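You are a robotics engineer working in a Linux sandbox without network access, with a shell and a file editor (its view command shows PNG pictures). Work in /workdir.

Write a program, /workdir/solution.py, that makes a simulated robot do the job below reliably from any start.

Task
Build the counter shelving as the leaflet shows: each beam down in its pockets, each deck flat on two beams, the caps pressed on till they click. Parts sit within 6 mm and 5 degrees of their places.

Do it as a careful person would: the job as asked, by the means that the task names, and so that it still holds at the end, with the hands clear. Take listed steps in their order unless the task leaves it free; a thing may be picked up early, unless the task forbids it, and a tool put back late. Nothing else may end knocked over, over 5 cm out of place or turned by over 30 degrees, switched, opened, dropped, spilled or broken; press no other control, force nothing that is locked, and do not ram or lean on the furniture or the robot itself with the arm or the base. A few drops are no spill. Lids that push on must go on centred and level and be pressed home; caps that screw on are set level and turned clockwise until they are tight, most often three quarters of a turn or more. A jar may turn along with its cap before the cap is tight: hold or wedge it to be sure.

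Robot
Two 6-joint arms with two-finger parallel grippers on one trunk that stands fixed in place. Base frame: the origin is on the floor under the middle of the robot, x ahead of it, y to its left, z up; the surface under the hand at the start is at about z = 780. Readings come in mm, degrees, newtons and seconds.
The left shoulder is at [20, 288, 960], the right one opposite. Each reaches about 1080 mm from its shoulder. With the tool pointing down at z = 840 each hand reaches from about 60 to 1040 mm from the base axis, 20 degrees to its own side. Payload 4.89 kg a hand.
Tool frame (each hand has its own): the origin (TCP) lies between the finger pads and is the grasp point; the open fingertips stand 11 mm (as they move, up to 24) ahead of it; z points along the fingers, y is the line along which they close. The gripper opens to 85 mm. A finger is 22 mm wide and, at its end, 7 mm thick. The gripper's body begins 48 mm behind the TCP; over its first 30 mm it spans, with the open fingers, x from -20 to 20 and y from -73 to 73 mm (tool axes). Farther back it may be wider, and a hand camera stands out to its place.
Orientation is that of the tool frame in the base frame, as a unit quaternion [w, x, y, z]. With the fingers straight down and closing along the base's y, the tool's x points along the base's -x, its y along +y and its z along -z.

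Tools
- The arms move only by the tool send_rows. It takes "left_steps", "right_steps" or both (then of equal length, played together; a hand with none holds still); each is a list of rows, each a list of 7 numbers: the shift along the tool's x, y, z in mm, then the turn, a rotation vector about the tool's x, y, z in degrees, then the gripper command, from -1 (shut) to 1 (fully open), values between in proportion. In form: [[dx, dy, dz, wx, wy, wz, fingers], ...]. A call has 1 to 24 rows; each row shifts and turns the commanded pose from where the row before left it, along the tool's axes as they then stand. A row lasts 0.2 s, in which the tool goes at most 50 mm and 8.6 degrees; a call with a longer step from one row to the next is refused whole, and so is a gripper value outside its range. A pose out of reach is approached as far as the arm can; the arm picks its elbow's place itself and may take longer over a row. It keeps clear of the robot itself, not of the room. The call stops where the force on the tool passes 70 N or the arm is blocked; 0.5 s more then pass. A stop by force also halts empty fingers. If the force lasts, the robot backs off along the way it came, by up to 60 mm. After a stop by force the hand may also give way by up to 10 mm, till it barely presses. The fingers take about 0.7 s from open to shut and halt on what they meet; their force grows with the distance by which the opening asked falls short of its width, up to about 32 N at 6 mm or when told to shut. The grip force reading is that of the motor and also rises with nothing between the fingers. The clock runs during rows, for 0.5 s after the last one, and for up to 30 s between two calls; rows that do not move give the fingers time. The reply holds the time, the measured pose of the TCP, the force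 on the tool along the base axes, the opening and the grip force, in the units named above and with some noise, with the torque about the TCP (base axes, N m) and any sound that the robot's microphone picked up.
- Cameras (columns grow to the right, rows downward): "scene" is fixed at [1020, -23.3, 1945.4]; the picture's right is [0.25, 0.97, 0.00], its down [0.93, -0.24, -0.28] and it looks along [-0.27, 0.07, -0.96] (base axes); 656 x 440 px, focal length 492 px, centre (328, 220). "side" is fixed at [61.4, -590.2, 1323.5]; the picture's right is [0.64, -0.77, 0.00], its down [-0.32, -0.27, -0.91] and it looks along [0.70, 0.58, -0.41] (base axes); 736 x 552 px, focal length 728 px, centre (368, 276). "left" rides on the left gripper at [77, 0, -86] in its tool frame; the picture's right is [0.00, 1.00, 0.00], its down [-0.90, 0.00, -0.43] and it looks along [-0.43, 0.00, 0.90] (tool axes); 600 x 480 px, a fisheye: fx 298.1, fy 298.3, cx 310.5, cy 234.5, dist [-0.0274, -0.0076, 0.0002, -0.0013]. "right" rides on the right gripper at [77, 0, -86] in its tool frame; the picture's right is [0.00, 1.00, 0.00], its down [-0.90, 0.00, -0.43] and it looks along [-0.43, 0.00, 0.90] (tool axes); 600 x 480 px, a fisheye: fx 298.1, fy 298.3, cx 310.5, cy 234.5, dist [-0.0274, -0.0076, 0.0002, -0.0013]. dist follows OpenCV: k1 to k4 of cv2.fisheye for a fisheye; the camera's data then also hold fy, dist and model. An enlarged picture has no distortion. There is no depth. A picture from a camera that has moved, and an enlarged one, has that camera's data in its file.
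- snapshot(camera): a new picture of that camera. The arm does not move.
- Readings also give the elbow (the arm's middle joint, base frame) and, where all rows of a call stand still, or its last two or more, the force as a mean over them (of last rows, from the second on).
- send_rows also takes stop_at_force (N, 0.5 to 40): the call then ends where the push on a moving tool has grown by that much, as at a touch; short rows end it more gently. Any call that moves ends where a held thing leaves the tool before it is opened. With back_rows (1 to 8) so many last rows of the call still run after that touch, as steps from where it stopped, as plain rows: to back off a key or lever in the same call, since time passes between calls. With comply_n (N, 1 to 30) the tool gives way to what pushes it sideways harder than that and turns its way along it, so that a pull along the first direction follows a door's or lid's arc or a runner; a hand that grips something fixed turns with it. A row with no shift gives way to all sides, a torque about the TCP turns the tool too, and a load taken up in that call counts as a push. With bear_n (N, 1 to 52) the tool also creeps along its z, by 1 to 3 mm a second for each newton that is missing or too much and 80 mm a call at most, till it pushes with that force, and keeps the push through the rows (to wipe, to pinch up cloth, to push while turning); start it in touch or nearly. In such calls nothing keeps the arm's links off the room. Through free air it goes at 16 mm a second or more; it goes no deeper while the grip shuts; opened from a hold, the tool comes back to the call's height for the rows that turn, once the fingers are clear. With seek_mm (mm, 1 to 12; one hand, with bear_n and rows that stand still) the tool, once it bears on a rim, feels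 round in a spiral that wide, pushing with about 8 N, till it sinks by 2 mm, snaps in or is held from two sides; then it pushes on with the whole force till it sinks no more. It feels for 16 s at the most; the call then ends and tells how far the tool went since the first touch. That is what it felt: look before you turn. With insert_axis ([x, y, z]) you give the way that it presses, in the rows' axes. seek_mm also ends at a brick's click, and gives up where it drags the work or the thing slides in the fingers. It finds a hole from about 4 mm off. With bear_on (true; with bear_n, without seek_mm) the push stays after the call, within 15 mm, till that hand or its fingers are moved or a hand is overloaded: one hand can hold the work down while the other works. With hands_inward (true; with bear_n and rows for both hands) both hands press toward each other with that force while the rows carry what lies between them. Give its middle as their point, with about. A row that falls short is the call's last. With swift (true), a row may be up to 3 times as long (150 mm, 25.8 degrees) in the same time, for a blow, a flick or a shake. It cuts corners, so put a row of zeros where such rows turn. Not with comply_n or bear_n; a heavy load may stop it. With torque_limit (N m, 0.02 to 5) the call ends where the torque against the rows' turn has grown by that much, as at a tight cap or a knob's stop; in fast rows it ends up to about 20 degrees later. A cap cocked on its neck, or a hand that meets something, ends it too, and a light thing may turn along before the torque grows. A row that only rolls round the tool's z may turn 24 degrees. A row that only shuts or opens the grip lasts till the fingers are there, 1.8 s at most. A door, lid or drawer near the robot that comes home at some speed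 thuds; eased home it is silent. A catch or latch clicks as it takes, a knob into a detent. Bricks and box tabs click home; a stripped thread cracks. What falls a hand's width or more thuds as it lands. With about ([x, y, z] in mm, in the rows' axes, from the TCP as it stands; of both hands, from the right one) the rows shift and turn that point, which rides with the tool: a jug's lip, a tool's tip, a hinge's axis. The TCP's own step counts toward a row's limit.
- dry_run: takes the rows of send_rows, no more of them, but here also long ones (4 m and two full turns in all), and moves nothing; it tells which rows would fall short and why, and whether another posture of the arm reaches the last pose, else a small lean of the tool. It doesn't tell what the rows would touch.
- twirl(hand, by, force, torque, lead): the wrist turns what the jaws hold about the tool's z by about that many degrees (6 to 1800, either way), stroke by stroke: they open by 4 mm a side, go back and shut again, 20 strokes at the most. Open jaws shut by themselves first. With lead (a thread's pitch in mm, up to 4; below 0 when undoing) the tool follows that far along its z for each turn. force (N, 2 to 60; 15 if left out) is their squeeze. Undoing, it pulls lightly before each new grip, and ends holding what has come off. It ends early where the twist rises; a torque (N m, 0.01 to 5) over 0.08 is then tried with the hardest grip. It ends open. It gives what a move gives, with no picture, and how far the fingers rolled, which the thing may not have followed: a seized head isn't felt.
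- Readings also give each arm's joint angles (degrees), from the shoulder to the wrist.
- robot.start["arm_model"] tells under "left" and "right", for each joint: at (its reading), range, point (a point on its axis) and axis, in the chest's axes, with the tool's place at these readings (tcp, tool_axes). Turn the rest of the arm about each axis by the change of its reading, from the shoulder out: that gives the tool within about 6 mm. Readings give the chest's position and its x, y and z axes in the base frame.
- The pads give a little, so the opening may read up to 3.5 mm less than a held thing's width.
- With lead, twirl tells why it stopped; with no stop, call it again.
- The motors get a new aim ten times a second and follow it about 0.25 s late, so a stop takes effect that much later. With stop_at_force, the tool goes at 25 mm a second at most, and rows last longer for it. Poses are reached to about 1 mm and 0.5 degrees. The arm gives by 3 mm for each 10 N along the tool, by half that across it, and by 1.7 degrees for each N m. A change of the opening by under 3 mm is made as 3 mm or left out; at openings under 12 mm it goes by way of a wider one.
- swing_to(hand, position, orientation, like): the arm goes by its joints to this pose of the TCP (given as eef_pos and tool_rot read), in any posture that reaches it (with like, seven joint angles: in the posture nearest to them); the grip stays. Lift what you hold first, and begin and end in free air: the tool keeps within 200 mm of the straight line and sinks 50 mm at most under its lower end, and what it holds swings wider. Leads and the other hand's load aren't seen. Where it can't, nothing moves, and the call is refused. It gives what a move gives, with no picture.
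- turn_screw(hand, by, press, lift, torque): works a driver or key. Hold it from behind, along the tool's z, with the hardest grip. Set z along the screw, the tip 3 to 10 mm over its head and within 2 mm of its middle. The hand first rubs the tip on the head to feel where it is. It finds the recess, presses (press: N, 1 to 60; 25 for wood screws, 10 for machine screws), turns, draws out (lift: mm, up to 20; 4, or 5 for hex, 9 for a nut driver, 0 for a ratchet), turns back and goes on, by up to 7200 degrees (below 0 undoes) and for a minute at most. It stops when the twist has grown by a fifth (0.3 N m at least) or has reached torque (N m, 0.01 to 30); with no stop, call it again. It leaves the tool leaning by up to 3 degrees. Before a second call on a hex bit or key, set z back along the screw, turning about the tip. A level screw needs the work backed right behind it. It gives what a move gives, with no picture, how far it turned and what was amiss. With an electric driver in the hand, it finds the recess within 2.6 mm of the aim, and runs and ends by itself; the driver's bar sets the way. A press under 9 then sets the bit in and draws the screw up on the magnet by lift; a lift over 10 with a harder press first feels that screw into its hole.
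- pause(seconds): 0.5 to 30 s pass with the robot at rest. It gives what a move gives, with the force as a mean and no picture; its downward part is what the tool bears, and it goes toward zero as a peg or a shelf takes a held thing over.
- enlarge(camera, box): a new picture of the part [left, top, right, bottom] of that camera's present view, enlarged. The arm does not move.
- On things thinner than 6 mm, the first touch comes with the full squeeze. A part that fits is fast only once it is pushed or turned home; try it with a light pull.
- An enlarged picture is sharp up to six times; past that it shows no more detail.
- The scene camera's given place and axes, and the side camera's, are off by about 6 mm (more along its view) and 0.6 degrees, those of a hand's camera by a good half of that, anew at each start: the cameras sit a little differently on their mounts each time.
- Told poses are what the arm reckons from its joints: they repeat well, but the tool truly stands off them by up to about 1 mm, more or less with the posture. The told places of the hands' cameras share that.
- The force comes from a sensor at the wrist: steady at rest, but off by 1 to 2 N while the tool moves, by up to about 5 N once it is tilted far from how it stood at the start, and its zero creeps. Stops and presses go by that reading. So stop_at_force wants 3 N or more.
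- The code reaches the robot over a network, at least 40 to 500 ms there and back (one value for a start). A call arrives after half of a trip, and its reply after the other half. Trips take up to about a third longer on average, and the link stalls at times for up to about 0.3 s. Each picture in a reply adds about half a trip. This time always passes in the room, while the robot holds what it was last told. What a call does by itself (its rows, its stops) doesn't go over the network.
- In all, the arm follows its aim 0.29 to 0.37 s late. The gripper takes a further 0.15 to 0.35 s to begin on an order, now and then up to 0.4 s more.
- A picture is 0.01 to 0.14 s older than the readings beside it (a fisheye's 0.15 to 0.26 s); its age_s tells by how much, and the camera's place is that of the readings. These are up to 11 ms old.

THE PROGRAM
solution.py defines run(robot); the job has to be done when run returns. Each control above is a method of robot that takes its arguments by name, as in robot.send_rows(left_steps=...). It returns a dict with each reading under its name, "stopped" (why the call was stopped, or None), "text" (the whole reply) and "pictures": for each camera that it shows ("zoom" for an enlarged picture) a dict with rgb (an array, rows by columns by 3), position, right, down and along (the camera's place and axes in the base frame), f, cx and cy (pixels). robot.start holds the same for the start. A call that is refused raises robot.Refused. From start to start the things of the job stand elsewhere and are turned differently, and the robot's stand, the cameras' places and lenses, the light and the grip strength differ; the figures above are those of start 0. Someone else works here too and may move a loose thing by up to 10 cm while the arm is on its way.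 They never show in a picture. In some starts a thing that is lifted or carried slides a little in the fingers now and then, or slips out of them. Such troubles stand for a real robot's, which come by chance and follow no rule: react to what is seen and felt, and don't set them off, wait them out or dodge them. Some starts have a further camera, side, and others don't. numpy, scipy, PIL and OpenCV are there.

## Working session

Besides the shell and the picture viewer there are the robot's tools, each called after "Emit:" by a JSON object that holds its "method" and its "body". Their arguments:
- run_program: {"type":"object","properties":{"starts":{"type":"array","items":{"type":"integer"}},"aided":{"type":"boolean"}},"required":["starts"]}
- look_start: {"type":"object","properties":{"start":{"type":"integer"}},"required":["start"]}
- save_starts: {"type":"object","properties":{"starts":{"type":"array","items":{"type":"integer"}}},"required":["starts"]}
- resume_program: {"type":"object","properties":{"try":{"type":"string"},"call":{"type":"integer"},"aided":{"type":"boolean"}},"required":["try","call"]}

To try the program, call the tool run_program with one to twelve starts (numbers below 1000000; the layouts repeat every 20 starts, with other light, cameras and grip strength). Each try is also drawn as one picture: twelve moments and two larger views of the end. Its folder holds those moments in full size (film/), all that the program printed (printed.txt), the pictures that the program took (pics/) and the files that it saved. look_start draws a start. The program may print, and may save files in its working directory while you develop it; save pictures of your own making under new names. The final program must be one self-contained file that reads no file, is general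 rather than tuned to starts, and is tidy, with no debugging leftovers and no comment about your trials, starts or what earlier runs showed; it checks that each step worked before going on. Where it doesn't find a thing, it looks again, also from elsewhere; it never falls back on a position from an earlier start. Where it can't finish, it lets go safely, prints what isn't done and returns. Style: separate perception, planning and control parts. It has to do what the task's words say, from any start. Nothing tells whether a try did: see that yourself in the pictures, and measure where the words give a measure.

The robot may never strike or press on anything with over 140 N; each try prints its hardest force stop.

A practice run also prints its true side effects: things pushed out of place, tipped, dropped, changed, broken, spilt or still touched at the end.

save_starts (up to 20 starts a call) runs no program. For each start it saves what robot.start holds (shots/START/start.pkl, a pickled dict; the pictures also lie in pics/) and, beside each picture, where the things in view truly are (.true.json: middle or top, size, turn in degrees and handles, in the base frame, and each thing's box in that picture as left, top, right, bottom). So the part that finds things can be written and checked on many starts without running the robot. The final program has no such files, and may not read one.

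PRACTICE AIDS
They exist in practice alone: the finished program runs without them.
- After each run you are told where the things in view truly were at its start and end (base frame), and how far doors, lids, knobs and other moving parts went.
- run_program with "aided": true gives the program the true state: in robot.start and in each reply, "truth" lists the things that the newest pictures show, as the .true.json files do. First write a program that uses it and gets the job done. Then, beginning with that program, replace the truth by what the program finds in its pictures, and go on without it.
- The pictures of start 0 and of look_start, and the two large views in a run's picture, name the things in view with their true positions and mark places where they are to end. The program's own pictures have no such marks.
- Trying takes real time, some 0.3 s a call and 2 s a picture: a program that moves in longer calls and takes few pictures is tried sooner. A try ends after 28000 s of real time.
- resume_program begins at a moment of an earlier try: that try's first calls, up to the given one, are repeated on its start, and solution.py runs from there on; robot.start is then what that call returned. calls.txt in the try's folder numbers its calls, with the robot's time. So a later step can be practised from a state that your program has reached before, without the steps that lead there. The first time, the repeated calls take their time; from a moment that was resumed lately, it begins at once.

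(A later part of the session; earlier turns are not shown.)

```bash
cd /workdir; cat src/k_arm.py src/g_paths.py
```

```text
# ---------------------------------------------------------------- control: arms and cameras

class Trouble(Exception):
    """A step didn't go as planned."""


class Lost(Trouble):
    """A part has left the fingers of a hand."""

    def __init__(self, arm):
        super().__init__(f"a part has slipped out of the {arm.side} hand")
        self.place = arm.T[:3, 3]


class Arm:
    """Turns tool poses into rows, and keeps track of the commanded pose and of what the hand holds."""

    def __init__(self, rig, side):
        self.rig, self.side = rig, side
        self.kinematics = Kinematics(side, rig.robot.start)
        self.aim, self.opening, self.load = self.T, min(self.width, MAX_OPENING), None
        self.grip, self.trail, self.barred = 0.0, [], []
        self.shoulder = self.kinematics.base * self.kinematics.flip
        resting = pose((400, 450 if side == "left" else -450, TABLE_Z + 370), np.diag([-1.0, 1.0, -1.0]))
        self.resting = next(q for q in self.kinematics.inverse(resting) if q[4] > 0)

    def reading(self, name):
        return np.array(self.rig.reply[f"{self.side}_{name}"], float)

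    @property
    def T(self):
        w, x, y, z = self.reading("tool_rot")
        return pose(self.reading("eef_pos"), Rotation.from_quat([x, y, z, w]).as_matrix())

    @property
    def q(self):
        return self.reading("joint angles")[[0, 1, 3, 4, 5, 6]]

    @property
    def force(self):
        return self.reading("ft_force")

    @property
    def width(self):
        return float(self.reading("grip_width"))

    @property
    def other(self):
        return self.rig.arms["left" if self.side == "right" else "right"]

    def held(self):
        return Thing(self.load.shape, self.T @ self.load.T)

    def hand(self, T=None):
        return Thing(hand_shape(max(round(self.width), 0)), self.T if T is None else T)

    def sees(self, point):
        """Whether the hand itself leaves its camera a clear line to a point."""
        return not Solids([self.hand()]).hide((self.T @ CAMERA_MOUNT)[:3, 3], point[None])[0]

    def spheres(self, q):
        T, joints = self.kinematics.chain(q)
        limbs, wrist = link_spheres(joints)
        load = [moved(T, self.load.spheres()[::3])] if self.load else []
        return np.vstack([limbs + LIMB_BERTH, wrist, moved(T, hand_spheres(round(MAX_OPENING))[::4]), *load])

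    def parked(self):
        return self.spheres(self.resting)

    @property
    def parked_other(self):
        """The other arm once it has made way. It stays over the bench while it holds something."""
        return self.other.spheres(self.other.q) if self.other.load else self.other.parked

    def space(self, solids):
        return Space(self.kinematics, solids, self.other.spheres(self.other.q), self.width, self.load)

    def back_off(self, solids):
        """Feels its way out of a tight place."""
        door = self.space(solids).exit(self.T)
        if gap(door, self.T)[0] > 1:
            self.reach(door, 5.0, stop_at_force=8)

    def go(self, q, solids):
        """Goes round the solids to a posture, the last stretch by feel if it is tight. Tells whether there was a way."""
        self.back_off(solids)
        space, goal = self.space(solids), self.kinematics.forward(q)
        door = space.exit(goal)
        points = space.path(self.q, q if door is goal else space.posture(door))
        if not points or any(sweep(points[-1], barred) < 30 for barred in self.barred):
            return False
        self.follow(points, space)
        if door is not goal:
            self.creep(goal)
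        return True

    def park(self, solids):
        if not self.load and sweep(self.q, self.resting) > 30 and not self.go(self.resting, solids):
            raise Trouble(f"the {self.side} arm has no way back")

    def send(self, poses, **options):
        """Goes through the poses, a row each. Returns why it was stopped, or None."""
        fingers = 2 * self.opening / MAX_OPENING - 1
        for first in range(0, len(poses), 24):
            chunk = [self.aim, *poses[first:first + 24]]
            steps = [inv(a) @ b for a, b in zip(chunk, chunk[1:])]
            rows = [[*np.round(s[:3, 3], 3).tolist(), *np.round(turn_of(s[:3, :3]), 4).tolist(), fingers] for s in steps]
            reply = self.rig.call("send_rows", **{self.side + "_steps": rows}, **options)
            stopped = reply["stopped"] or ("it leant on something" if " leant on " in reply["text"] else None)
            self.aim = self.T if stopped else chunk[-1]
            if "thud" in str(reply.get("heard")):
                self.rig.stirred.append(chunk[len(chunk) // 2][:3, 3])
            if self.load and self.width < 0.5 * self.grip:
                self.load = None
                raise Lost(self)
            if stopped:
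                return stopped
        distance, angle = gap(self.T, self.aim)
        if distance > 3 + 0.7 * np.linalg.norm(self.force) or angle > 2 + 3 * np.linalg.norm(self.reading("wrist_torque")) \
                or not self.kinematics.inverse(self.aim):
            # Where the arm falls short of a pose, later rows count from where it got.
            self.aim = self.T
        return None

    def follow(self, points, space):
        """Moves through postures, easing in and out, and the slower the less room the hand has."""
        fine = [self.kinematics.forward(a + (b - a) * t) for a, b in zip(points, points[1:])
                for t in np.linspace(0, 1, 2 + int(sweep(a, b) / 3))[1:]]
        rooms = np.repeat([min(space.hand_room(T, 55), space.load_room(T, 55)) for T in fine[::4]], 4)
        speeds = np.clip(0.75 * rooms + 5, 18, 45)
        steps = [gap(a, b) for a, b in zip([self.aim] + fine, fine)]
        rows = np.cumsum([max(d / speed, a / min(7.0, speed / 4)) for (d, a), speed in zip(steps, speeds)])
        marks = np.r_[0.5, np.linspace(0.5, rows[-1] - 0.4, 1 + math.ceil(max(rows[-1] - 0.9, 0)))[1:]]
        poses = [fine[min(i, len(fine) - 1)] for i in np.searchsorted(rows, marks)] + [fine[-1]] * 3
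        self.trail = []
        stopped = self.send(poses)
        if stopped:
            # Something isn't where it was thought to be: all is to be looked over, and this goal isn't tried again.
            self.rig.shaken = True
            self.barred += [points[-1]] * (points[-1] is not self.resting)
            self.rest()
            raise Trouble(f"the {self.side} arm was stopped: {stopped}")
        if gap(self.T, self.aim)[0] > 3:
            self.aim = self.T

    def straight(self, T, speed=20.0, settle=0, **options):
        """Moves the tool along a line. Returns why it was stopped, or None."""
        distance, angle = gap(self.aim, T)
        self.trail.append(self.aim)
        count = max(1, math.ceil(max(distance / speed, angle / min(7.0, speed / 2))))
        return self.send([blend(self.aim, T, (i + 1) / count) for i in range(count)] + [T] * settle, **options)

    def reach(self, T, speed=20.0, settle=2, **options):
        """As straight, but makes up for the offset between the commanded and the measured pose."""
        return self.straight(pose(T[:3, 3] + self.aim[:3, 3] - self.T[:3, 3], T[:3, :3] @ self.T[:3, :3].T @ self.aim[:3, :3]),
                             speed, settle, **options)

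    def creep(self, T, force=6.0, speed=5.0):
        """Reaches a pose by feel, where nothing should be in the way."""
        if self.reach(T, speed, stop_at_force=force):
            self.rest()
            raise Trouble(f"the {self.side} hand met something")

    def retrace(self, mark=0):
        """Goes back along its straight moves, to where it stood when it had made so many of them."""
        for T in self.trail[mark:][::-1]:
            if gap(self.aim, T)[0] > 3:
                self.straight(T, 5.0, stop_at_force=12)
        del self.trail[mark:]

    def rest(self, rows=3):
        self.send([self.aim] * rows)

    def set_opening(self, opening):
        self.opening = float(np.clip(opening, 0, MAX_OPENING))
        self.send([self.aim])


class Rig:
    """The robot's arms and cameras and its latest readings.

    It notes the places where parts may have been stirred unseen, and whether the fixtures may have been shaken."""

    def __init__(self, robot):
        self.robot, self.reply, self.sounds, self.stirred, self.shaken = robot, robot.start, [], [], False
        self.arms = {side: Arm(self, side) for side in ("right", "left")}
        self.cameras = {name: Camera(p) for name, p in robot.start["pictures"].items()}

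    def call(self, control, **arguments):
        try:
            self.reply = getattr(self.robot, control)(**arguments)
        except self.robot.Refused as refusal:
            raise Trouble(f"{control} was refused: {refusal}") from refusal
        if self.reply.get("heard"):
            self.sounds.append(str(self.reply["heard"]))
        return self.reply

    @property
    def time(self):
        return self.reply["time_s"]

    def loads(self):
        return [arm.held() for arm in self.arms.values() if arm.load]

    def picture(self, name, crop):
        zoom = self.robot.enlarge(camera=name, box=crop)["pictures"]["zoom"]
        return View(zoom, self.cameras[name], [arm.hand() for arm in self.arms.values()] + self.loads(), self.arms[name].width)

    def picture_of(self, arm, points):
        """An enlarged picture of those points that a hand's camera has in view, or None."""
        camera = self.cameras[arm.side]
        crop = camera.crop(apply(inv(arm.T @ CAMERA_MOUNT @ camera.correction), points))
        return crop and self.picture(arm.side, crop)


# ---------------------------------------------------------------- planning: free space and paths

# The robot holds an arm back well before its elbow comes near the other arm.
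LIMB_BERTH = (0, 0, 0, 40)
RIM = np.array([(20 * math.cos(turn), 20 * math.sin(turn)) for turn in np.radians(range(0, 360, 45))])


def strung(a, b, radius, count):
    return np.column_stack([np.linspace(a, b, count), np.full(count, radius)])


def link_spheres(joints):
    """Spheres round the upper arm and forearm, and round the wrist."""
    base, elbow, wrist, flange, n, k = joints
    limbs = [strung(base + 138 * n, elbow + 138 * n, 58, 8), strung(elbow, elbow + 138 * n, 60, 3),
             strung(elbow + 7 * n, wrist + 7 * n, 44, 9)]
    hub = flange - 100 * k
    return np.vstack(limbs), np.vstack([strung(wrist - 14 * n, hub, 43, 5), strung(hub - 12 * k, flange + 8 * k, 42, 4)])


def link_hulls(joints, along):
    """Spheres that cover what stands out beyond those: the forearm's flanks and the rims of the wrist's three housings."""
    _, elbow, wrist, flange, n, k = joints
    flanks = [strung(elbow + side * n, wrist + side * n, np.linspace(56, 42, 11), 11) for side in (-14, 26)]
    rims = [centre - 41 * axis + RIM @ [radial, np.cross(axis, radial)]
            for centre, axis, radial in ((wrist + 7 * n, n, k), (flange - 100 * k, k, n), (flange, along, k))]
    return np.vstack(flanks), np.column_stack([np.vstack(rims), np.full(3 * len(RIM), 22.0)])


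class Space:
    """The room that one arm has among things and the other arm, with a load in its hand or without."""

    def __init__(self, kinematics, solids, other_arm, opening, load=None):
        self.kinematics, self.solids, self.other_arm = kinematics, solids, other_arm
        self.posture, self.hand = kinematics.posture, hand_spheres(max(round(opening), 0))
        self.load = None if load is None else load.spheres()

    def hand_room(self, T, enough=30.0):
        return self.solids.clearance(moved(T, self.hand), enough)

    def load_room(self, T, enough=30.0):
        return enough if self.load is None else self.solids.clearance(moved(T, self.load), enough)

    def arm_room(self, q, enough=30.0):
        """Clearance of the links from things, and of the whole arm from the robot."""
        T, joints = self.kinematics.chain(q)
        limbs, wrist = link_spheres(joints)
        flanks, rims = link_hulls(joints, T[:3, 2])
        room = min(self.solids.clearance(np.vstack(part), enough + 5) for part in ([limbs[8:11], flanks], [wrist, rims])) - 5
        front = moved(T, self.hand[::3] if self.load is None else np.vstack([self.hand[::3], self.load[::3]]))
        room = min(room, sphere_gap(front, limbs) - 5)
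        return min(room, sphere_gap(np.vstack([front, limbs + LIMB_BERTH, wrist]), self.other_arm) - 8)

    def room(self, q, enough=30.0):
        T = self.kinematics.forward(q)
        return min(self.hand_room(T, enough), self.load_room(T, enough), self.arm_room(q, enough))

    def line(self, A, B, step=8.0):
        """Postures along a straight move of the tool, or None if the arm can't follow it."""
        distance, angle = gap(A, B)
        postures = []
        for t in np.linspace(0, 1, 2 + int(max(distance, 4 * angle) / step)):
            q = self.posture(blend(A, B, t))
            if q is None or postures and np.abs(q - postures[-1]).max() > 25:
                return None
            postures.append(q)
        return postures

    def exit(self, T, need=14.0):
        """The pose to which a short straight move leads from a tight place into the most room, up to need."""
        q = self.posture(T)
        best, most = T, need if q is None else self.room(q)
        least = min(most, 2.0) - 1
        back, home = -T[:3, 2], unit((self.kinematics.base * self.kinematics.flip - T[:3, 3]) * (1, 1, 0))
        for way in (back, Z, unit(back + Z), unit(back * (1, 1, 0) + 0.2 * Z), unit(home + Z), home, Y, -Y):
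            for far in np.arange(6, 150, 6.0) if most < need else ():
                q = self.posture(shifted(T, far * way))
                room = least - 1 if q is None else self.room(q)
                if room > most + 1:
                    best, most = shifted(T, far * way), room
                if room < least or most >= need:
                    break
        return best

    def free(self, a, b, need):
        """Whether the joints can go straight from a to b; steps as far as the clearance allows."""
        length = max(sweep(a, b), 1e-6)
        done = 0.0
        while done < length:
            room = self.room(a + (b - a) * done / length, 60.0)
            if room < need:
                return False
            done += max(room - need / 2, 5.0) * 1.3
        return True

    def path(self, start, goal, need=12.0):
        """Postures that lead from start to goal, or None."""
        need = max(min(need, self.room(start) - 1, self.room(goal) - 1), -1.0)
        if self.free(start, goal, need):
            return [start, goal]
        for height in (60, 130, 220):
            points = [start, self.raised(start, height), self.raised(goal, height), goal]
            if all(self.free(a, b, need) for a, b in zip(points, points[1:])):
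                return self.shortened(points, need)
        points = self.explore(start, goal, need)
        return points and self.shortened(points, need)

    def raised(self, q, height):
        T = self.kinematics.forward(q)
        inward = unit((self.kinematics.base * self.kinematics.flip - T[:3, 3]) * (1, 1, 0))
        options = (self.posture(shifted(T, height * Z + back * inward)) for back in (0, 40, 100, 180))
        return next((p for p in options if p is not None and p[2] > 20), q)

    def explore(self, start, goal, need, rounds=700):
        """Grows a tree from each end until they meet."""
        trees, rng = [([start], [-1]), ([goal], [-1])], np.random.default_rng(0)
        low = np.maximum(np.minimum(start, goal) - (30, 35, 35, 50, 45, 60), self.kinematics.LOW)
        high = np.minimum(np.maximum(start, goal) + (30, 15, 45, 50, 45, 60), self.kinematics.HIGH)
        low[4] = max(low[4], 16)

        def grow(tree, target, reach):
            nodes, parents = tree
            nearest = int(np.argmin(sweep(np.array(nodes), target)))
            q = nodes[nearest] + (target - nodes[nearest]) * min(1, reach / max(sweep(nodes[nearest], target), 1e-6))
            if self.room(q) < need or not self.free(nodes[nearest], q, need):
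                return False
            nodes.append(q)
            parents.append(nearest)
            return True

        def branch(tree):
            chain, i = [], len(tree[0]) - 1
            while i >= 0:
                chain.append(tree[0][i])
                i = tree[1][i]
            return chain

        for turn in range(rounds):
            one, other = trees[turn % 2], trees[1 - turn % 2]
            if grow(one, rng.uniform(low, high), rng.choice((40, 150))) and grow(other, one[0][-1], 1e6):
                return branch(trees[0])[::-1] + branch(trees[1])[1:]
        return None

    def shortened(self, points, need):
        for _ in range(2):
            points = [p for a, b in zip(points, points[1:]) for p in (a, (a + b) / 2)] + points[-1:]
            kept, i = [points[0]], 0
            while i < len(points) - 1:
                i = next(j for j in range(len(points) - 1, i, -1) if j == i + 1 or self.free(points[i], points[j], need))
                kept.append(points[i])
            points = kept[::-1]
        return points


def sweep(a, b):
    """About how far (mm) the hand and its load move between two postures."""
    d = np.radians(b - a)
    pitch = d[..., 1] + d[..., 2] - d[..., 3]
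    return np.sqrt((850 * d[..., 0]) ** 2 + (430 * d[..., 1]) ** 2 + (400 * (d[..., 1] + d[..., 2])) ** 2
                   + (330 * pitch) ** 2 + (300 * d[..., 4]) ** 2 + (160 * d[..., 5]) ** 2)


def sphere_gap(a, b):
    return float((spatial.distance.cdist(a[:, :3], b[:, :3]) - a[:, 3:] - b[:, 3]).min())
```

```bash
cd /workdir; cat src/h_plans.py
```

```text
# ---------------------------------------------------------------- planning: the scene and the places of the parts

TABLE = Shape("table", [block((BENCH_EDGE, 900), (-1300, 1300), (-400, -MAT_THICKNESS))])
TRUNK = Shape("trunk", [block((-200, 150), (-600, 600), (0, 830))])
ACROSS = rot(Z, 90)
LONGEST_LEVER = 70.0
COUNTS = {POST: 4, BEAM: 6, DECK: 3, CAP: 4}


def on_its_side(part):
    return part.shape is BEAM and abs(part.T[2, 2]) < 0.7


class Scene:
    """What is known of the bench: the fixtures, the loose parts and the parts already built in."""

    def __init__(self, tray, stand, base):
        self.tray, self.stand, self.base = tray, stand, base
        self.table = Thing(TABLE, pose((*tray.at[:2], TABLE_Z + MAT_THICKNESS), tray.T[:3, :3]))
        self.loose, self.built, self.clutter = [], {}, None
        self.failures, self.jams, self.unmoved, self.unclicked, self.drag_goals = [], [], [], [], {}
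        self.stand_place, self.possible_stands = stand and stand.at, []

    def things(self, *without):
        every = [self.tray, self.stand, self.base, *self.loose, *self.built.values()]
        return [thing for thing in every if thing and not any(thing is other for other in without)]

    def solids(self, *without):
        return Solids([self.table, Thing(TRUNK, np.eye(4)), *self.things(*without), *self.possible_stands], self.clutter)

    def gussets(self):
        return Solids([Thing(GUSSETS, self.stand.T)] if self.stand else [])

    def is_open(self, slot):
        """Whether a slot waits to be filled. A front post keeps the hand from the socket behind it, so that one comes first."""
        too_early = slot.shape is POST and slot.i < 0 and Slot(POST, 1, slot.j) not in self.built
        return slot not in self.built and not too_early

    def open_slots(self, *shapes):
        """The open slots of the leaflet's first unfinished step, or of the first that takes one of these shapes."""
        steps = ([slot for slot in step if self.is_open(slot) and slot.shape in (shapes or COUNTS)] for step in leaflet())
        return next(filter(None, steps), [])

    def sits_in(self, part, slot):
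        return part.shape is slot.shape and math.dist(part.at, self.seat(slot)[:3, 3]) < 25

    def spare_front_beam(self):
        """A beam that lies on its side only goes in at the front. If no other is left for the rear, the front one is given up for it."""
        slot, *others = self.open_slots()
        beams = [part for part in self.loose if part.shape is BEAM]
        if slot.shape is BEAM and slot.i > 0 and not others and beams and all(map(on_its_side, beams)):
            self.loose.append(self.built.pop(Slot(BEAM, -1, 0, slot.level)))
            return self.loose[-1:]
        return []

    def failure_cost(self, T):
        """Grows with each time that the hand has failed near this pose."""
        return sum(25 for distance, angle in (gap(T, F) for F in self.failures) if distance < 18 and angle < 22)

    def jam_cost(self, place, way):
        """Grows with each time that a part near this place wouldn't be pushed this way."""
        return sum(30 for jam, pushed in self.jams if math.dist(jam, place) < 20 and angle_between(pushed, way) < 25)

    def inland(self, points):
        """How far the foremost of some points lies behind the bench's front edge."""
        return apply(inv(self.table.T), points)[..., 0].min() - BENCH_EDGE

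    def on_mat(self, points):
        return Solids.distances(Thing(MATS, self.tray.T).planes(), points * (1, 1, 0) + (TABLE_Z + 4) * Z).min(1) <= 0

    def level_under(self, points):
        """Height of the mat or the table under points, or None if they aren't all well within one of them."""
        around = padded(points, 6)
        on_mat = self.on_mat(around)
        if self.inland(around) < 20 or on_mat.any() != on_mat.all():
            return None
        return TABLE_Z + MAT_THICKNESS * on_mat.all()

    def floats(self, part, *without):
        """Whether nothing that is known would bear a part in this pose."""
        return self.solids(*without).clearance(part.spheres() - (0, 0, 4, 0), 1) > -0.5

    def shelving(self):
        return [self.base, *self.built.values()]

    def move_tray(self, T):
        change = T @ inv(self.tray.T)
        for thing in [self.tray, *(part for part in self.loose if self.level_under(part.at) != TABLE_Z)]:
            thing.T = change @ thing.T

    def move_shelving(self, T):
        change = T @ inv(self.base.T)
        for thing in self.shelving():
            thing.T = change @ thing.T

    def posts_of(self, slot):
        """The standing posts that carry what goes into a slot, by their own slots."""
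        return {other: post for other, post in self.built.items() if other.shape is POST and slot.shape is not POST
                and slot.i in (0, other.i) and slot.j in (0, other.j)}

    def seat(self, slot):
        """The pose of a slot, with the lean that its posts have."""
        local, posts = slot.local, self.posts_of(slot)
        if posts:
            up = (slot.local[2, 3] - POST_LENGTH / 2) * Z
            leans = np.array([apply(inv(self.base.T) @ post.T, up) - apply(other.local, up) for other, post in posts.items()])
            skew = 0.0 if slot.j else -np.mean(leans[:, 0] * [other.j for other in posts]) / SOCKET_Y
            local = pose(local[:3, 3] + leans.mean(0), rot(Z, math.degrees(skew)) @ local[:3, :3])
        return self.base.T @ local


class Slot:
    """The place of one part in the shelving. i tells front (-1) or rear (1), j right (-1) or left (1)."""

    def __init__(self, shape, i=0, j=0, level=0):
        self.shape, self.i, self.j, self.level = shape, i, j, level
        floor = POCKET_FLOOR + level * LEVEL_PITCH
        height = {POST: POST_LENGTH / 2, BEAM: floor + BEAM_HEIGHT / 2, DECK: floor + BEAM_HEIGHT,
                  CAP: POST_LENGTH + CAP_ROOF - CAP_HEIGHT / 2}[shape]
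        self.local = pose((i * SOCKET_X, j * SOCKET_Y, height), ACROSS)

    def __eq__(self, other):
        return str(self) == str(other)

    def __hash__(self):
        return hash(str(self))

    def __str__(self):
        words = [("front", "", "rear")[self.i + 1], ("right", "", "left")[self.j + 1], self.shape.kind]
        return " ".join(word for word in words if word) + (f" of level {self.level + 1}" if self.shape in (BEAM, DECK) else "")

    def routes(self):
        """Ways in, as shifts from the seat in the base plate's axes: from free air, over a hover, to the seat."""
        top = POST_LENGTH + 35 - self.local[2, 3]
        if self.shape is POST:
            return [[75 * Z, 41 * Z, 0 * Z]]
        if self.shape is DECK:
            return [[top * Z, 16 * Z, 0 * Z]]
        if self.shape is CAP:
            return [[65 * Z, 24 * Z, 0 * Z]]
        inward, over = -self.i * X, 26 * Z
        return [[36 * inward + max(top, 50) * Z, 36 * inward + over, 15 * inward + over, over, 0 * Z],
                [-70 * inward + over, -15 * inward + over, over, 0 * Z]]


def leaflet():
    """The steps in the leaflet's order; the slots of one step may be filled in any order."""
    corners = [(1, 1), (1, -1), (-1, 1), (-1, -1)]
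    steps = [[Slot(POST, i, j) for i, j in corners]]
    for level in range(3):
        steps += [[Slot(BEAM, i, 0, level) for i in (1, -1)], [Slot(DECK, 0, 0, level)]]
    return steps + [[Slot(CAP, i, j) for i, j in corners]]


# ---------------------------------------------------------------- planning: grasps

class Grasp:
    """A tool pose in a part's frame. A skew grasp turns the part as the fingers shut, to end as held."""

    def __init__(self, T, width, cost, spot, held=None, opening=None):
        self.T, self.width, self.cost, self.spot = T, width, cost, spot
        self.held = inv(T) if held is None else held
        self.opening = opening or width + 16

    def firm(self, part):
        """Whether the fingers can hold the part against its weight without letting it swing."""
        return part.shape is not POST or np.linalg.norm(part.T[:2, :3] @ self.spot) < LONGEST_LEVER

    def skewed(self, axis, degrees):
        about = pose(self.spot) @ pose(rotation=rot(axis, degrees)) @ pose(-self.spot)
        opening = self.opening + 24 * math.tan(math.radians(abs(degrees)))
        return Grasp(about @ self.T, self.width, self.cost + 10 + abs(degrees), self.spot, self.held, opening)


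def held_grasp(arm):
    """The grasp that a hand has on its load, as last seen."""
    return Grasp(inv(arm.load.T), round(arm.width + 1), 0.0, None)


def pinches(closing, width, approaches, spots, bites, tilts, cost=0.0):
    """Grasps whose pads reach a bite (mm) beyond a spot, for each tilt in the plane of the pads."""
    for approach, spot, bite, tilt, roll in itertools.product(approaches, spots, bites, tilts, (1, -1)):
        z = rot(closing, tilt) @ approach
        tip = spot + (bite - 11 * abs(math.sin(math.radians(tilt)))) * approach
        yield Grasp(pose(tip - fingertip(width) * z, axes_zy(z, roll * closing)), width,
                    cost + 0.6 * (max(bites) - bite) + 0.15 * min(np.linalg.norm(spot), 80) + 0.03 * abs(tilt), spot)


def both(*values):
    return sorted({sign * value for value in values for sign in (1, -1)})


@functools.lru_cache(None)
def grasps_of(shape):
    if shape is POST:
        spots, tilts = [z * Z for z in (-116, -100, -84, -28, -19, -10, 47, 56, 65, 117)], both(0, 15, 30, 42, 54)
        grasps = [*pinches(X, 20, (Y, -Y), spots, (5, 10), tilts),
                  *pinches(Y, 14, (X, -X), spots + [z * Z for z in (-55, 0, 20, 95)], (3, 9), tilts),
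                  *pinches(Y, 14, [-Z], [125 * Z], [30], both(0, 15, 30, 45))]
    elif shape is BEAM:
        spots = [x * X for x in both(0, 12, 24, 45, 70)]
        grasps = [*pinches(Y, 8, [-Z], spots, (1, 7), both(0, 12, 24, 40)),
                  *pinches(Y, 8, [Z], spots, (1, 7), both(0, 24)),
                  *pinches(Z, 22, (Y, -Y), spots, (2.5, 7), both(0, 12, 24), 10)]
    elif shape is DECK:
        grasps = [*pinches(X, 5, [-Z], [y * Y + 17 * Z for y in both(0, 12, 24)], [9], both(0, 10, 20, 32, 45, 56))]
    else:
        tilts = both(0, 15, 30, 45)
        grasps = [*pinches(Y, 20, (Z, -Z), [0 * Z], [5], tilts), *pinches(Y, 20, (X, -X), [0 * Z], (3, 9), tilts),
                  *pinches(X, 26, (Z, -Z), [0 * Z], [5], tilts, 2), *pinches(X, 26, (Y, -Y), [0 * Z], [6], tilts, 2),
                  *pinches(Z, 18, (X, -X, Y, -Y), [0 * Z], [6], tilts, 8)]
    own = Solids([Thing(shape, np.eye(4))])
    return [g for g in grasps if own.clearance(moved(g.T, hand_spheres(g.width + 4))) > 1.2]


@functools.lru_cache(None)
def skew_grasps_of(shape):
    skews = []
    if shape is POST:
        skews = [g.skewed(axis, degrees) for g in grasps_of(shape) for degrees in both(15) if abs(g.spot[2]) < LONGEST_LEVER
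                 for axis in (Z, np.cross(Z, g.T[:3, 1]))]
    elif shape is BEAM:
        skews = [g.skewed(X, degrees) for g in grasps_of(shape) for degrees in both(18, 34) if abs(g.spot[0]) < 50]
    elif shape is DECK:
        skews = [g.skewed(Z, degrees) for g in grasps_of(shape) for degrees in both(14, 28, 42) if g.T[2, 2] > -0.9]
    own = Solids([Thing(shape, np.eye(4))])
    return [g for g in skews if own.clearance(moved(g.T, hand_spheres(round(g.opening)))) > 2.5]


SIGHTS = {POST: [(0, 0, -132)], BEAM: [(s * 98, 0, -14) for s in (-1, 1)],
          DECK: [(s * 84, t * 40, -8) for s in (-1, 1) for t in (-1, 1)], CAP: [(0, 0, -22)]}


@functools.lru_cache(None)
def sight_cost(shape, grasp):
    """Nothing if the hand's camera sees where the held part meets its seat."""
    points = apply(grasp.held, SIGHTS[shape])
    local = apply(inv(CAMERA_MOUNT), points)
    off = np.degrees(np.arctan2(np.linalg.norm(local[:, :2] * (0.8, 1), axis=1), local[:, 2]))
    off[Solids([Thing(hand_shape(grasp.width), np.eye(4))]).hide(CAMERA_MOUNT[:3, 3], points)] = 90
    return float(np.clip(2 * (off.min() - 36), 0, 20))


class Pick:
    """A way to take a part: the arm, the grasp, the fingers' opening, and the tool's ways to it and out with it.

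    A part that is wedged isn't lifted, but only pulled free."""

    def __init__(self, arm, part, grasp, opening, cost):
        self.arm, self.part, self.grasp, self.opening, self.cost = arm, part, grasp, opening, cost
        self.back = self.lifts = self.pull = None

    @property
    def T(self):
        return self.part.T @ self.grasp.T


class Placing:
    """A way to put a held part down: the part's poses along the route, and the slot if it has one."""

    def __init__(self, poses, cost, slot=None):
        self.poses, self.cost, self.slot = poses, cost, slot


def comfort_cost(q, kinematics):
    """Grows as a posture nears a joint's end, the stretched elbow or the wrist's dead point."""
    margin = np.minimum(q - kinematics.LOW, kinematics.HIGH - q)
    margin[4] = min(margin[4], q[4] - 14)
    return float(np.maximum(12 - margin, 0).sum())


def room_cost(room):
    return 1.5 * max(7 - room, 0) + 4 * max(2.5 - room, 0) if room > 0.5 else math.inf


# The ways in which a part may be laid down, and its height then. A beam that is held upside down is let fall on its side.
RESTING = {POST: [(rot(X, s * 90), 7.0) for s in (1, -1)] + [(rot(Y, s * 90), 22.0) for s in (1, -1)],
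           BEAM: [(np.eye(3), 11.0)] + [(rot(X, s * roll), height) for roll, height in ((90, 4.0), (148, 11.5)) for s in (1, -1)],
           DECK: [(np.eye(3), DECK_CLEAT)],
           CAP: [(np.eye(3), 9.0)] + [(rot(axis, s * 90), height) for axis, height in ((X, 10.0), (Y, 13.0)) for s in (1, -1)]}


class Planner:
    """Chooses grasps and routes for one part among the other things of the scene."""

    def __init__(self, scene, part, arms):
        self.scene, self.part, self.arms = scene, part, arms
        self.slots = [slot for slot in scene.open_slots(part.shape) if not any(scene.sits_in(other, slot) for other in scene.loose if other is not part)]
        self.solids, self.fixed = scene.solids(part), scene.solids(part, *scene.loose)
        self.near = Solids([t for t in scene.things(part) if t is not scene.tray] + [Thing(FITTINGS, scene.tray.T)], scene.clutter)
        self.floor = Solids([scene.table, Thing(MATS, scene.tray.T)])
        self.insertions = {}

    def supposing(self, T):
        """The same planner, were the part to lie at another pose."""
        other = copy.copy(self)
        other.part = Thing(self.part.shape, T)
        return other

    def space(self, arm, opening, load=None):
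        return Space(arm.kinematics, self.solids, arm.parked_other, opening, load)

    def hand(self, opening):
        return hand_spheres(round(opening))

    def hand_room(self, T, opening):
        """The hand's clearance, where a finger's width over the table is as good as plenty."""
        hand = moved(T, self.hand(opening))
        low = self.floor.clearance(hand, 10)
        return min(self.near.clearance(hand, 10), 10 if low > 1 else low - 1)

    def reachable(self, grasps):
        """Yields a pick for each grasp that an arm can reach and shut."""
        for grasp in grasps:
            T = self.part.T @ grasp.T
            if T[2, 2] > 0.1 or T[2, 3] - 100 * T[2, 2] < TABLE_Z + 40 or not grasp.firm(self.part):
                continue
            postures = [(arm, arm.kinematics.posture(T)) for arm in self.arms]
            postures = [(arm, q) for arm, q in postures if q is not None]
            shut = self.hand_room(T, grasp.width) if postures else -1
            if shut > 0.5:
                cost, opening = min((room_cost(min(shut, self.hand_room(T, grasp.opening - less))) + 1.5 * less, grasp.opening - less)
                                    for less in (0, 8))
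                cost += grasp.cost + 8 * max(0.6 + T[2, 2], 0) + self.scene.failure_cost(T)
                yield from (Pick(arm, self.part, grasp, opening, cost + comfort_cost(q, arm.kinematics)) for arm, q in postures if cost < 1e3)

    def picks(self, grasps):
        return sorted(self.reachable(grasps), key=lambda pick: pick.cost)

    def complete(self, pick):
        """Finds the way to the grasp and the way out with the part. Tells whether there are such."""
        if pick.lifts is None:
            space, T = self.space(pick.arm, pick.opening), pick.T
            within = np.eye(3) - np.outer(T[:3, 1], T[:3, 1])
            ways = [unit(within @ side - T[:3, 2]) for side in (0 * Z, Z, 0.6 * T[:3, 0], -0.6 * T[:3, 0])]
            backs = (far * way for far in (70, 35) for way in ways)
            pick.back = next((back for back in backs if self.passable(space, [T, shifted(T, back)], pick.opening, 0.5)), None)
            pick.lifts = [] if pick.back is None else self.way_out(pick, self.solids)
            if pick.back is not None and not pick.lifts:
                pick.lifts, pick.cost = self.way_out(pick, self.fixed), pick.cost + 40
        return bool(pick.lifts)

    def passable(self, space, poses, opening, need):
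        """Whether the arm can follow straight lines through tool poses with that much room for the hand."""
        for A, B in zip(poses, poses[1:]):
            postures = space.line(A, B, 12.0)
            if postures is None or min(space.arm_room(q) for q in postures[::3] + postures[-1:]) < 3:
                return False
            if any(self.hand_room(blend(A, B, t), opening) < need for t in np.linspace(0, 1, len(postures))):
                return False
        return True

    def way_out(self, pick, obstacles):
        """Tool poses that bring the part from where it lies, past the obstacles, into free air."""
        T, grasp = pick.T, pick.grasp
        load = Thing(self.part.shape, grasp.held)
        space, body = self.space(pick.arm, grasp.width, load), moved(T, load.spheres())
        need, clutter = min(obstacles.gaps(body).min(), 0) - 1.0, self.scene.clutter
        berth = np.minimum(clutter.gaps(self.part.spheres()), 12) - 4
        if need < -9:
            return []

        @functools.lru_cache(None)
        def clear(a, b, wary):
            shifts = np.linspace((*a, 0), (*b, 0), 2 + int(math.dist(a, b) / 8))[:0:-1]
            return all((not wary or (clutter.gaps(body + shift) > berth).all()) and obstacles.gaps(body + shift, 5).min() > need for shift in shifts)

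        home = unit((pick.arm.shoulder - T[:3, 3]) * (1, 1, 0))
        along = (T @ grasp.held)[:3, :3] @ LENGTHS.get(self.part.shape, X)
        along = along * np.sign(along @ (T[:3, 3] - (T @ grasp.held)[:3, 3] - 100 * T[:3, 2]))
        routes = [[60 * Z], [15 * Z, 60 * Z + 25 * home], [10 * Z, 50 * Z + 60 * home]]
        if self.part.shape is not POST and self.scene.inland(self.part.at) < 60:
            # What lies near the bench's edge is taken last and lifted away from it, lest it fall off.
            routes, pick.cost = [[12 * Z, 60 * Z + 70 * X], *routes], pick.cost + 8
        for slot in (slot for slot in self.slots if self.scene.sits_in(self.part, slot)):
            routes = [[self.scene.base.T[:3, :3] @ shift for shift in route[-2::-1]] for route in slot.routes()] + routes
        for far in (30, 70, 120, 180, 250):
            for way in (along, home, -Y, Y, unit(home - Y), unit(home + Y)):
                routes += [[up * Z, up * Z + far * way, 60 * Z + far * way + 20 * home] for up in (4, 18, 45)]
        # The clutter's bounds reach well above it, so as a last resort the part goes straight up through them.
        for route, wary in [*((route, True) for route in routes), ([70 * Z], False), ([110 * Z], False)]:
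            poses, corners = [shifted(T, shift) for shift in route], [(0, 0, 0), *map(tuple, route)]
            if all(clear(a, b, wary) for a, b in zip(corners, corners[1:])) and space.load_room(poses[-1], 10) > 8 \
                    and self.passable(space, [T, *poses], grasp.width, 0.3):
                pick.cost += 0.04 * np.linalg.norm(route[-1]) + 20 * (not wary)
                return poses
        return []

    def placing(self, arm, grasp, poses, cost, slot=None, leeway=0.0):
        """The placing through these poses of the part, if hand and arm have room for it, less a leeway; else None."""
        tools, opening = [P @ inv(grasp.held) for P in poses], grasp.width + 12
        space = self.space(arm, opening)
        q = space.posture(tools[-1])
        room = -1 if q is None else self.hand_room(tools[-1], opening) + leeway
        if room < 1 or not self.passable(space, tools, grasp.width, (2.0 if slot else 0.5) - leeway):
            return None
        if not self.passable(space, [tools[-1], tools[-1] @ pose(-30 * Z)], opening, 1 - leeway):
            return None
        return Placing(poses, cost + room_cost(room) + comfort_cost(q, arm.kinematics) + self.scene.failure_cost(tools[-1]), slot)

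    def insertion(self, arm, grasp):
        """The best way to build the part in with this grasp, or None."""
        if (arm, grasp) not in self.insertions:
            found = []
            for rank, slot in enumerate(self.slots):
                seat = self.scene.seat(slot)
                for symmetry, route in itertools.product(slot.shape.symmetries, slot.routes()):
                    poses = [shifted(seat, self.scene.base.T[:3, :3] @ shift) @ symmetry for shift in route]
                    found.append(self.placing(arm, grasp, poses, (20 if slot.shape is BEAM else 7) * rank + sight_cost(slot.shape, grasp), slot))
            self.insertions[arm, grasp] = min(filter(None, found), key=lambda placing: placing.cost, default=None)
        return self.insertions[arm, grasp]

    def direct(self, grasps, limit=np.inf):
        """The best pick whose grasp also builds the part in, with the cost of both, or None."""
        best = None
        for pick in self.picks(grasps):
            if pick.cost + sight_cost(self.part.shape, pick.grasp) < limit:
                placing = self.insertion(pick.arm, pick.grasp)
                if placing and pick.cost + placing.cost < limit and self.complete(pick) and pick.cost + placing.cost < limit:
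                    best, limit = pick, pick.cost + placing.cost
        return best and (limit, best)

    def free_places(self):
        """The poses in which the part can rest elsewhere: first those with much room around, the nearest first."""
        shape, shelving, found = self.part.shape, Solids(self.scene.shelving()), []
        middle = self.scene.tray.at[1]
        for spot in sheet((560, 940), (middle - 700, middle + 700), 45):
            if self.near.clearance(np.array([[*spot[:2], TABLE_Z + 16, 6.0]])) < 8:
                continue
            for (R, height), yaw in itertools.product(RESTING[shape], range(0, 360, 30)):
                T = pose(spot + height * Z, rot(Z, yaw) @ R)
                level = self.scene.level_under(apply(T, shape.solids[0]))
                if level:
                    body = moved(shifted(T, level * Z), shape.spheres[::3])
                    room = min(self.near.clearance(body, 26), shelving.clearance(body, 78) / 3)
                    if room > 9:
                        found.append((np.linalg.norm((spot - self.part.at)[:2]) - 25 * room + 15 * height, shifted(T, level * Z)))
        return [T for _, T in sorted(found, key=lambda place: place[0])]

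    def put_downs(self, arm, grasp, drop=0.0):
        """Yields ways to lay the part down with this grasp."""
        placings = (self.placing(arm, grasp, [shifted(T, 45 * Z), shifted(T, drop * Z)], 0.0) for T in self.free_places)
        return (placing for placing in placings if placing and placing.cost < 15)

    def staging(self, arm, grasp):
        """The put-down after which the part is best taken again to be built in, or None."""
        best, lowest = None, np.inf
        for count, placing in enumerate(itertools.islice(self.put_downs(arm, grasp), 0, 200, 5)):
            plan = self.supposing(placing.poses[-1]).direct(grasps_of(self.part.shape), min(lowest, 70))
            cost = plan[0] if plan else 100 - 20 * placing.poses[-1][2, 2]
            if cost < lowest:
                best, lowest = placing, cost
            if lowest < 25 + 2 * count:
                break
        return best or next(self.put_downs(arm, grasp, 6.0), None)

    def removal(self, grasps):
        """The best pick after which the part can be laid down elsewhere, with its cost, or None."""
        picks = (pick for pick in self.picks(grasps)[:50] if any(self.put_downs(pick.arm, pick.grasp)) and self.complete(pick))
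        return min(((pick.cost, pick) for pick in itertools.islice(picks, 5)), key=lambda option: option[0], default=None)
```

```bash
cd /workdir; ls runs | tail -30; ls runs/063_start314 | head; sed -n 725,760p runs/063_start314/calls.txt | cut -c1-260; cat tmp/ed.py; cat tmp/lib.sh; cat tmp/build.sh; cat tmp/dev.py
```

```text
059_start230
059_start233
059_start237
059_start247
059_start256
059_start259
060_start264
060_start267
060_start270
060_start276
060_start277
060_start279
061_start300
061_start301
061_start302
061_start303
061_start304
061_start305
062_start305
062_start306
062_start307
062_start308
062_start309
062_start310
063_start305
063_start311
063_start312
063_start313
063_start314
063_start315
calls.txt
film
film.png
pics
printed.txt
solution.py
725 1650.8 s send_rows
726 1653.7 s send_rows
727 1653.8 s enlarge
728 1653.9 s enlarge
729 1654.0 s enlarge
730 1655.7 s send_rows
731 1655.8 s enlarge
732 1655.9 s enlarge
733 1656.0 s enlarge
734 1657.7 s send_rows
735 1660.4 s send_rows
736 1661.8 s send_rows
737 1663.1 s send_rows
738 1664.5 s send_rows
739 1665.5 s send_rows
740 1670.6 s send_rows
741 1671.7 s send_rows
742 1674.7 s send_rows
743 1674.8 s enlarge
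744 1680.1 s send_rows
745 1680.2 s enlarge
746 1683.5 s send_rows
747 1683.6 s enlarge
748 1695.1 s send_rows
749 1696.5 s send_rows
750 1700.2 s send_rows
751 1700.4 s enlarge
752 1704.2 s send_rows
753 1704.2 s enlarge
754 1707.2 s send_rows
755 1712.8 s send_rows
756 1714.8 s send_rows
757 1714.9 s enlarge
758 1716.8 s send_rows
759 1719.2 s send_rows
760 1720.5 s send_rows
def sub(f,a,b):
    f='/workdir/src/'+f; s=open(f).read(); assert s.count(a)==1,(f,a,s.count(a)); open(f,'w').write(s.replace(a,b))
#!/bin/bash
# builds tmp/lib.py (all sources) for offline tests without touching solution.py
cd /workdir; cat src/*.py tmp/dev.py > tmp/lib.$$.tmp; echo 'def log(*a): VERBOSE and print("   ",*[_fmt(x) for x in a])
VERBOSE=[]' >> tmp/lib.$$.tmp; mv tmp/lib.$$.tmp tmp/lib.py
#!/bin/bash
# usage: build.sh extra.py ...   (concatenates src + extras into solution.py)
cd /workdir; cat src/*.py "$@" > solution.py; python3 -m py_compile solution.py


import pickle, os, time
LOG = []
def _fmt(v):
    if isinstance(v, np.ndarray) and v.ndim == 0: v = float(v)
    if isinstance(v, np.ndarray) and v.shape == (4, 4): return _fmt(np.r_[v[:3, 3], turn_of(v[:3, :3])])
    if isinstance(v, (np.ndarray, list, tuple)): return '[' + ' '.join(_fmt(x) for x in v) + ']'
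    if isinstance(v, (float, np.floating)): return f'{v:.2f}' if abs(v) < 10 else f'{v:.1f}'
    return str(v)
RIG = []
def log(*a):
    with open('log.txt', 'a') as f:
        f.write((f'c{RIG[0].ncall} p{RIG[0].npic} t{RIG[0].reply["time_s"]:.0f} ' if RIG else '') + ' '.join(_fmt(x) for x in a) + '\n')
_init, _call, _pic = Rig.__init__, Rig.call, Rig.picture
def _i(s, robot):
    s.ncall = s.npic = 0
    _init(s, robot); RIG[:] = [s]
def _c(s, control, **k):
    s.ncall += 1; r = _call(s, control, **k)
    extra = [l[:130] for l in r['text'].split('\n') if not l.startswith(('time_s', 'left', 'right', 'chest')) and 'as much as was asked' not in l]
    if extra: log('   reply', extra, [k for k in r if not k.startswith(('time_s', 'left', 'right', 'chest', 'stopped', 'text', 'pictures'))])
    return r
def _p(s, name, crop):
    s.ncall += 1; s.npic += 1; v = _pic(s, name, crop)
    pickle.dump((name, v.opening, [b.T for b in v.blockers], [a.width for a in s.arms.values()], JOB and JOB[0].scene and brief(JOB[0])), open(f'v{s.npic:03d}.pkl', 'wb'))
    return v
JOB = []
def brief(job):
    sc = job.scene
    return {'things': [t and (t.shape.kind, t.T) for t in [sc.tray, sc.stand, sc.base] + sc.loose], 'built': [((s.shape.kind, s.i, s.j, s.level), t.T) for s, t in sc.built.items()],
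            'held': [(a.load.shape.kind, a.held().T) for a in job.arms if a.load]}
_jinit = Job.__init__
def _j(s, rig): _jinit(s, rig); JOB[:] = [s]
Job.__init__ = _j
Rig.__init__, Rig.call, Rig.picture = _i, _c, _p
SHAPES = {s.kind: s for s in (POST, BEAM, DECK, CAP, BASE, TRAY, STAND)}
def dump(rig, scene, name='state.pkl', clutter=False):
    pickle.dump({'cams': {n: (c.correction, c.table_tone) for n, c in rig.cameras.items()},
                 'things': [t and (t.shape.kind, t.T) for t in [scene.tray, scene.stand, scene.base] + scene.loose],
                 'built': [((s.shape.kind, s.i, s.j, s.level), t.T) for s, t in scene.built.items()],
                 'clutter': scene.clutter.distance.astype(np.float16) if clutter else None}, open(name, 'wb'))
def restore(rig, name, first=None):
    d = pickle.load(open(name, 'rb'))
    for n, (c, t) in d['cams'].items():
        if rig and n in rig.cameras: rig.cameras[n].correction, rig.cameras[n].table_tone = c, t
    th = [t and Thing(SHAPES[t[0]], t[1]) for t in d['things']]
    sc = Scene(*th[:3]); sc.loose = th[3:]
    for t in sc.loose:
        if t.shape is BEAM and t.T[2, 2] < -0.7: pass
    sc.clutter = Clutter.__new__(Clutter)
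    sc.clutter.distance = (pickle.load(open(first, 'rb')) if first else d)['clutter'].astype(np.float32); sc.clutter.taken = sc.clutter.distance < 0; sc.clutter.leave_out(sc.things())
    sc.built = {Slot(SHAPES[k], i, j, l): Thing(SHAPES[k], T) for (k, i, j, l), T in d['built']}
    for t in sc.things(): t.T = pose(t.at, Rotation.from_matrix(t.T[:3, :3]).as_matrix())
    return sc
def resumed(robot, name):
    import json
    first = pickle.load(open('/workdir/shots/0/start.pkl', 'rb')); d = '/workdir/shots/' + name.split('start')[1] + '/pics/000_'
    st = dict(robot.pause(seconds=0.5)); st['arm_model'] = robot.start.get('arm_model', first['arm_model'])
    st['pictures'] = {n: dict(json.load(open(d + n + '.json')), rgb=cv2.imread(d + n + '.png')) for n in ('left', 'right', 'scene')}
    robot.start = st
    return Rig(robot)
def checkpoint(job):
    if not job.scene or any(a.load for a in job.arms): return
    n = len(job.scene.built); dump(job.rig, job.scene, f'state_c{job.rig.ncall}.pkl', True); log('CHECKPOINT built', n, 'real', round(time.time() - T0), 'cpu', round(time.process_time()), 'MB', __import__('resource').getrusage(0).ru_maxrss // 1024)
T0 = time.time()
def resume_job(robot, name, call):
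    job = Job(resumed(robot, name)); job.lookout.scene = restore(job.rig, f'/workdir/runs/{name}/state_c{call}.pkl'); job.rig.ncall = call + 1; return job
```

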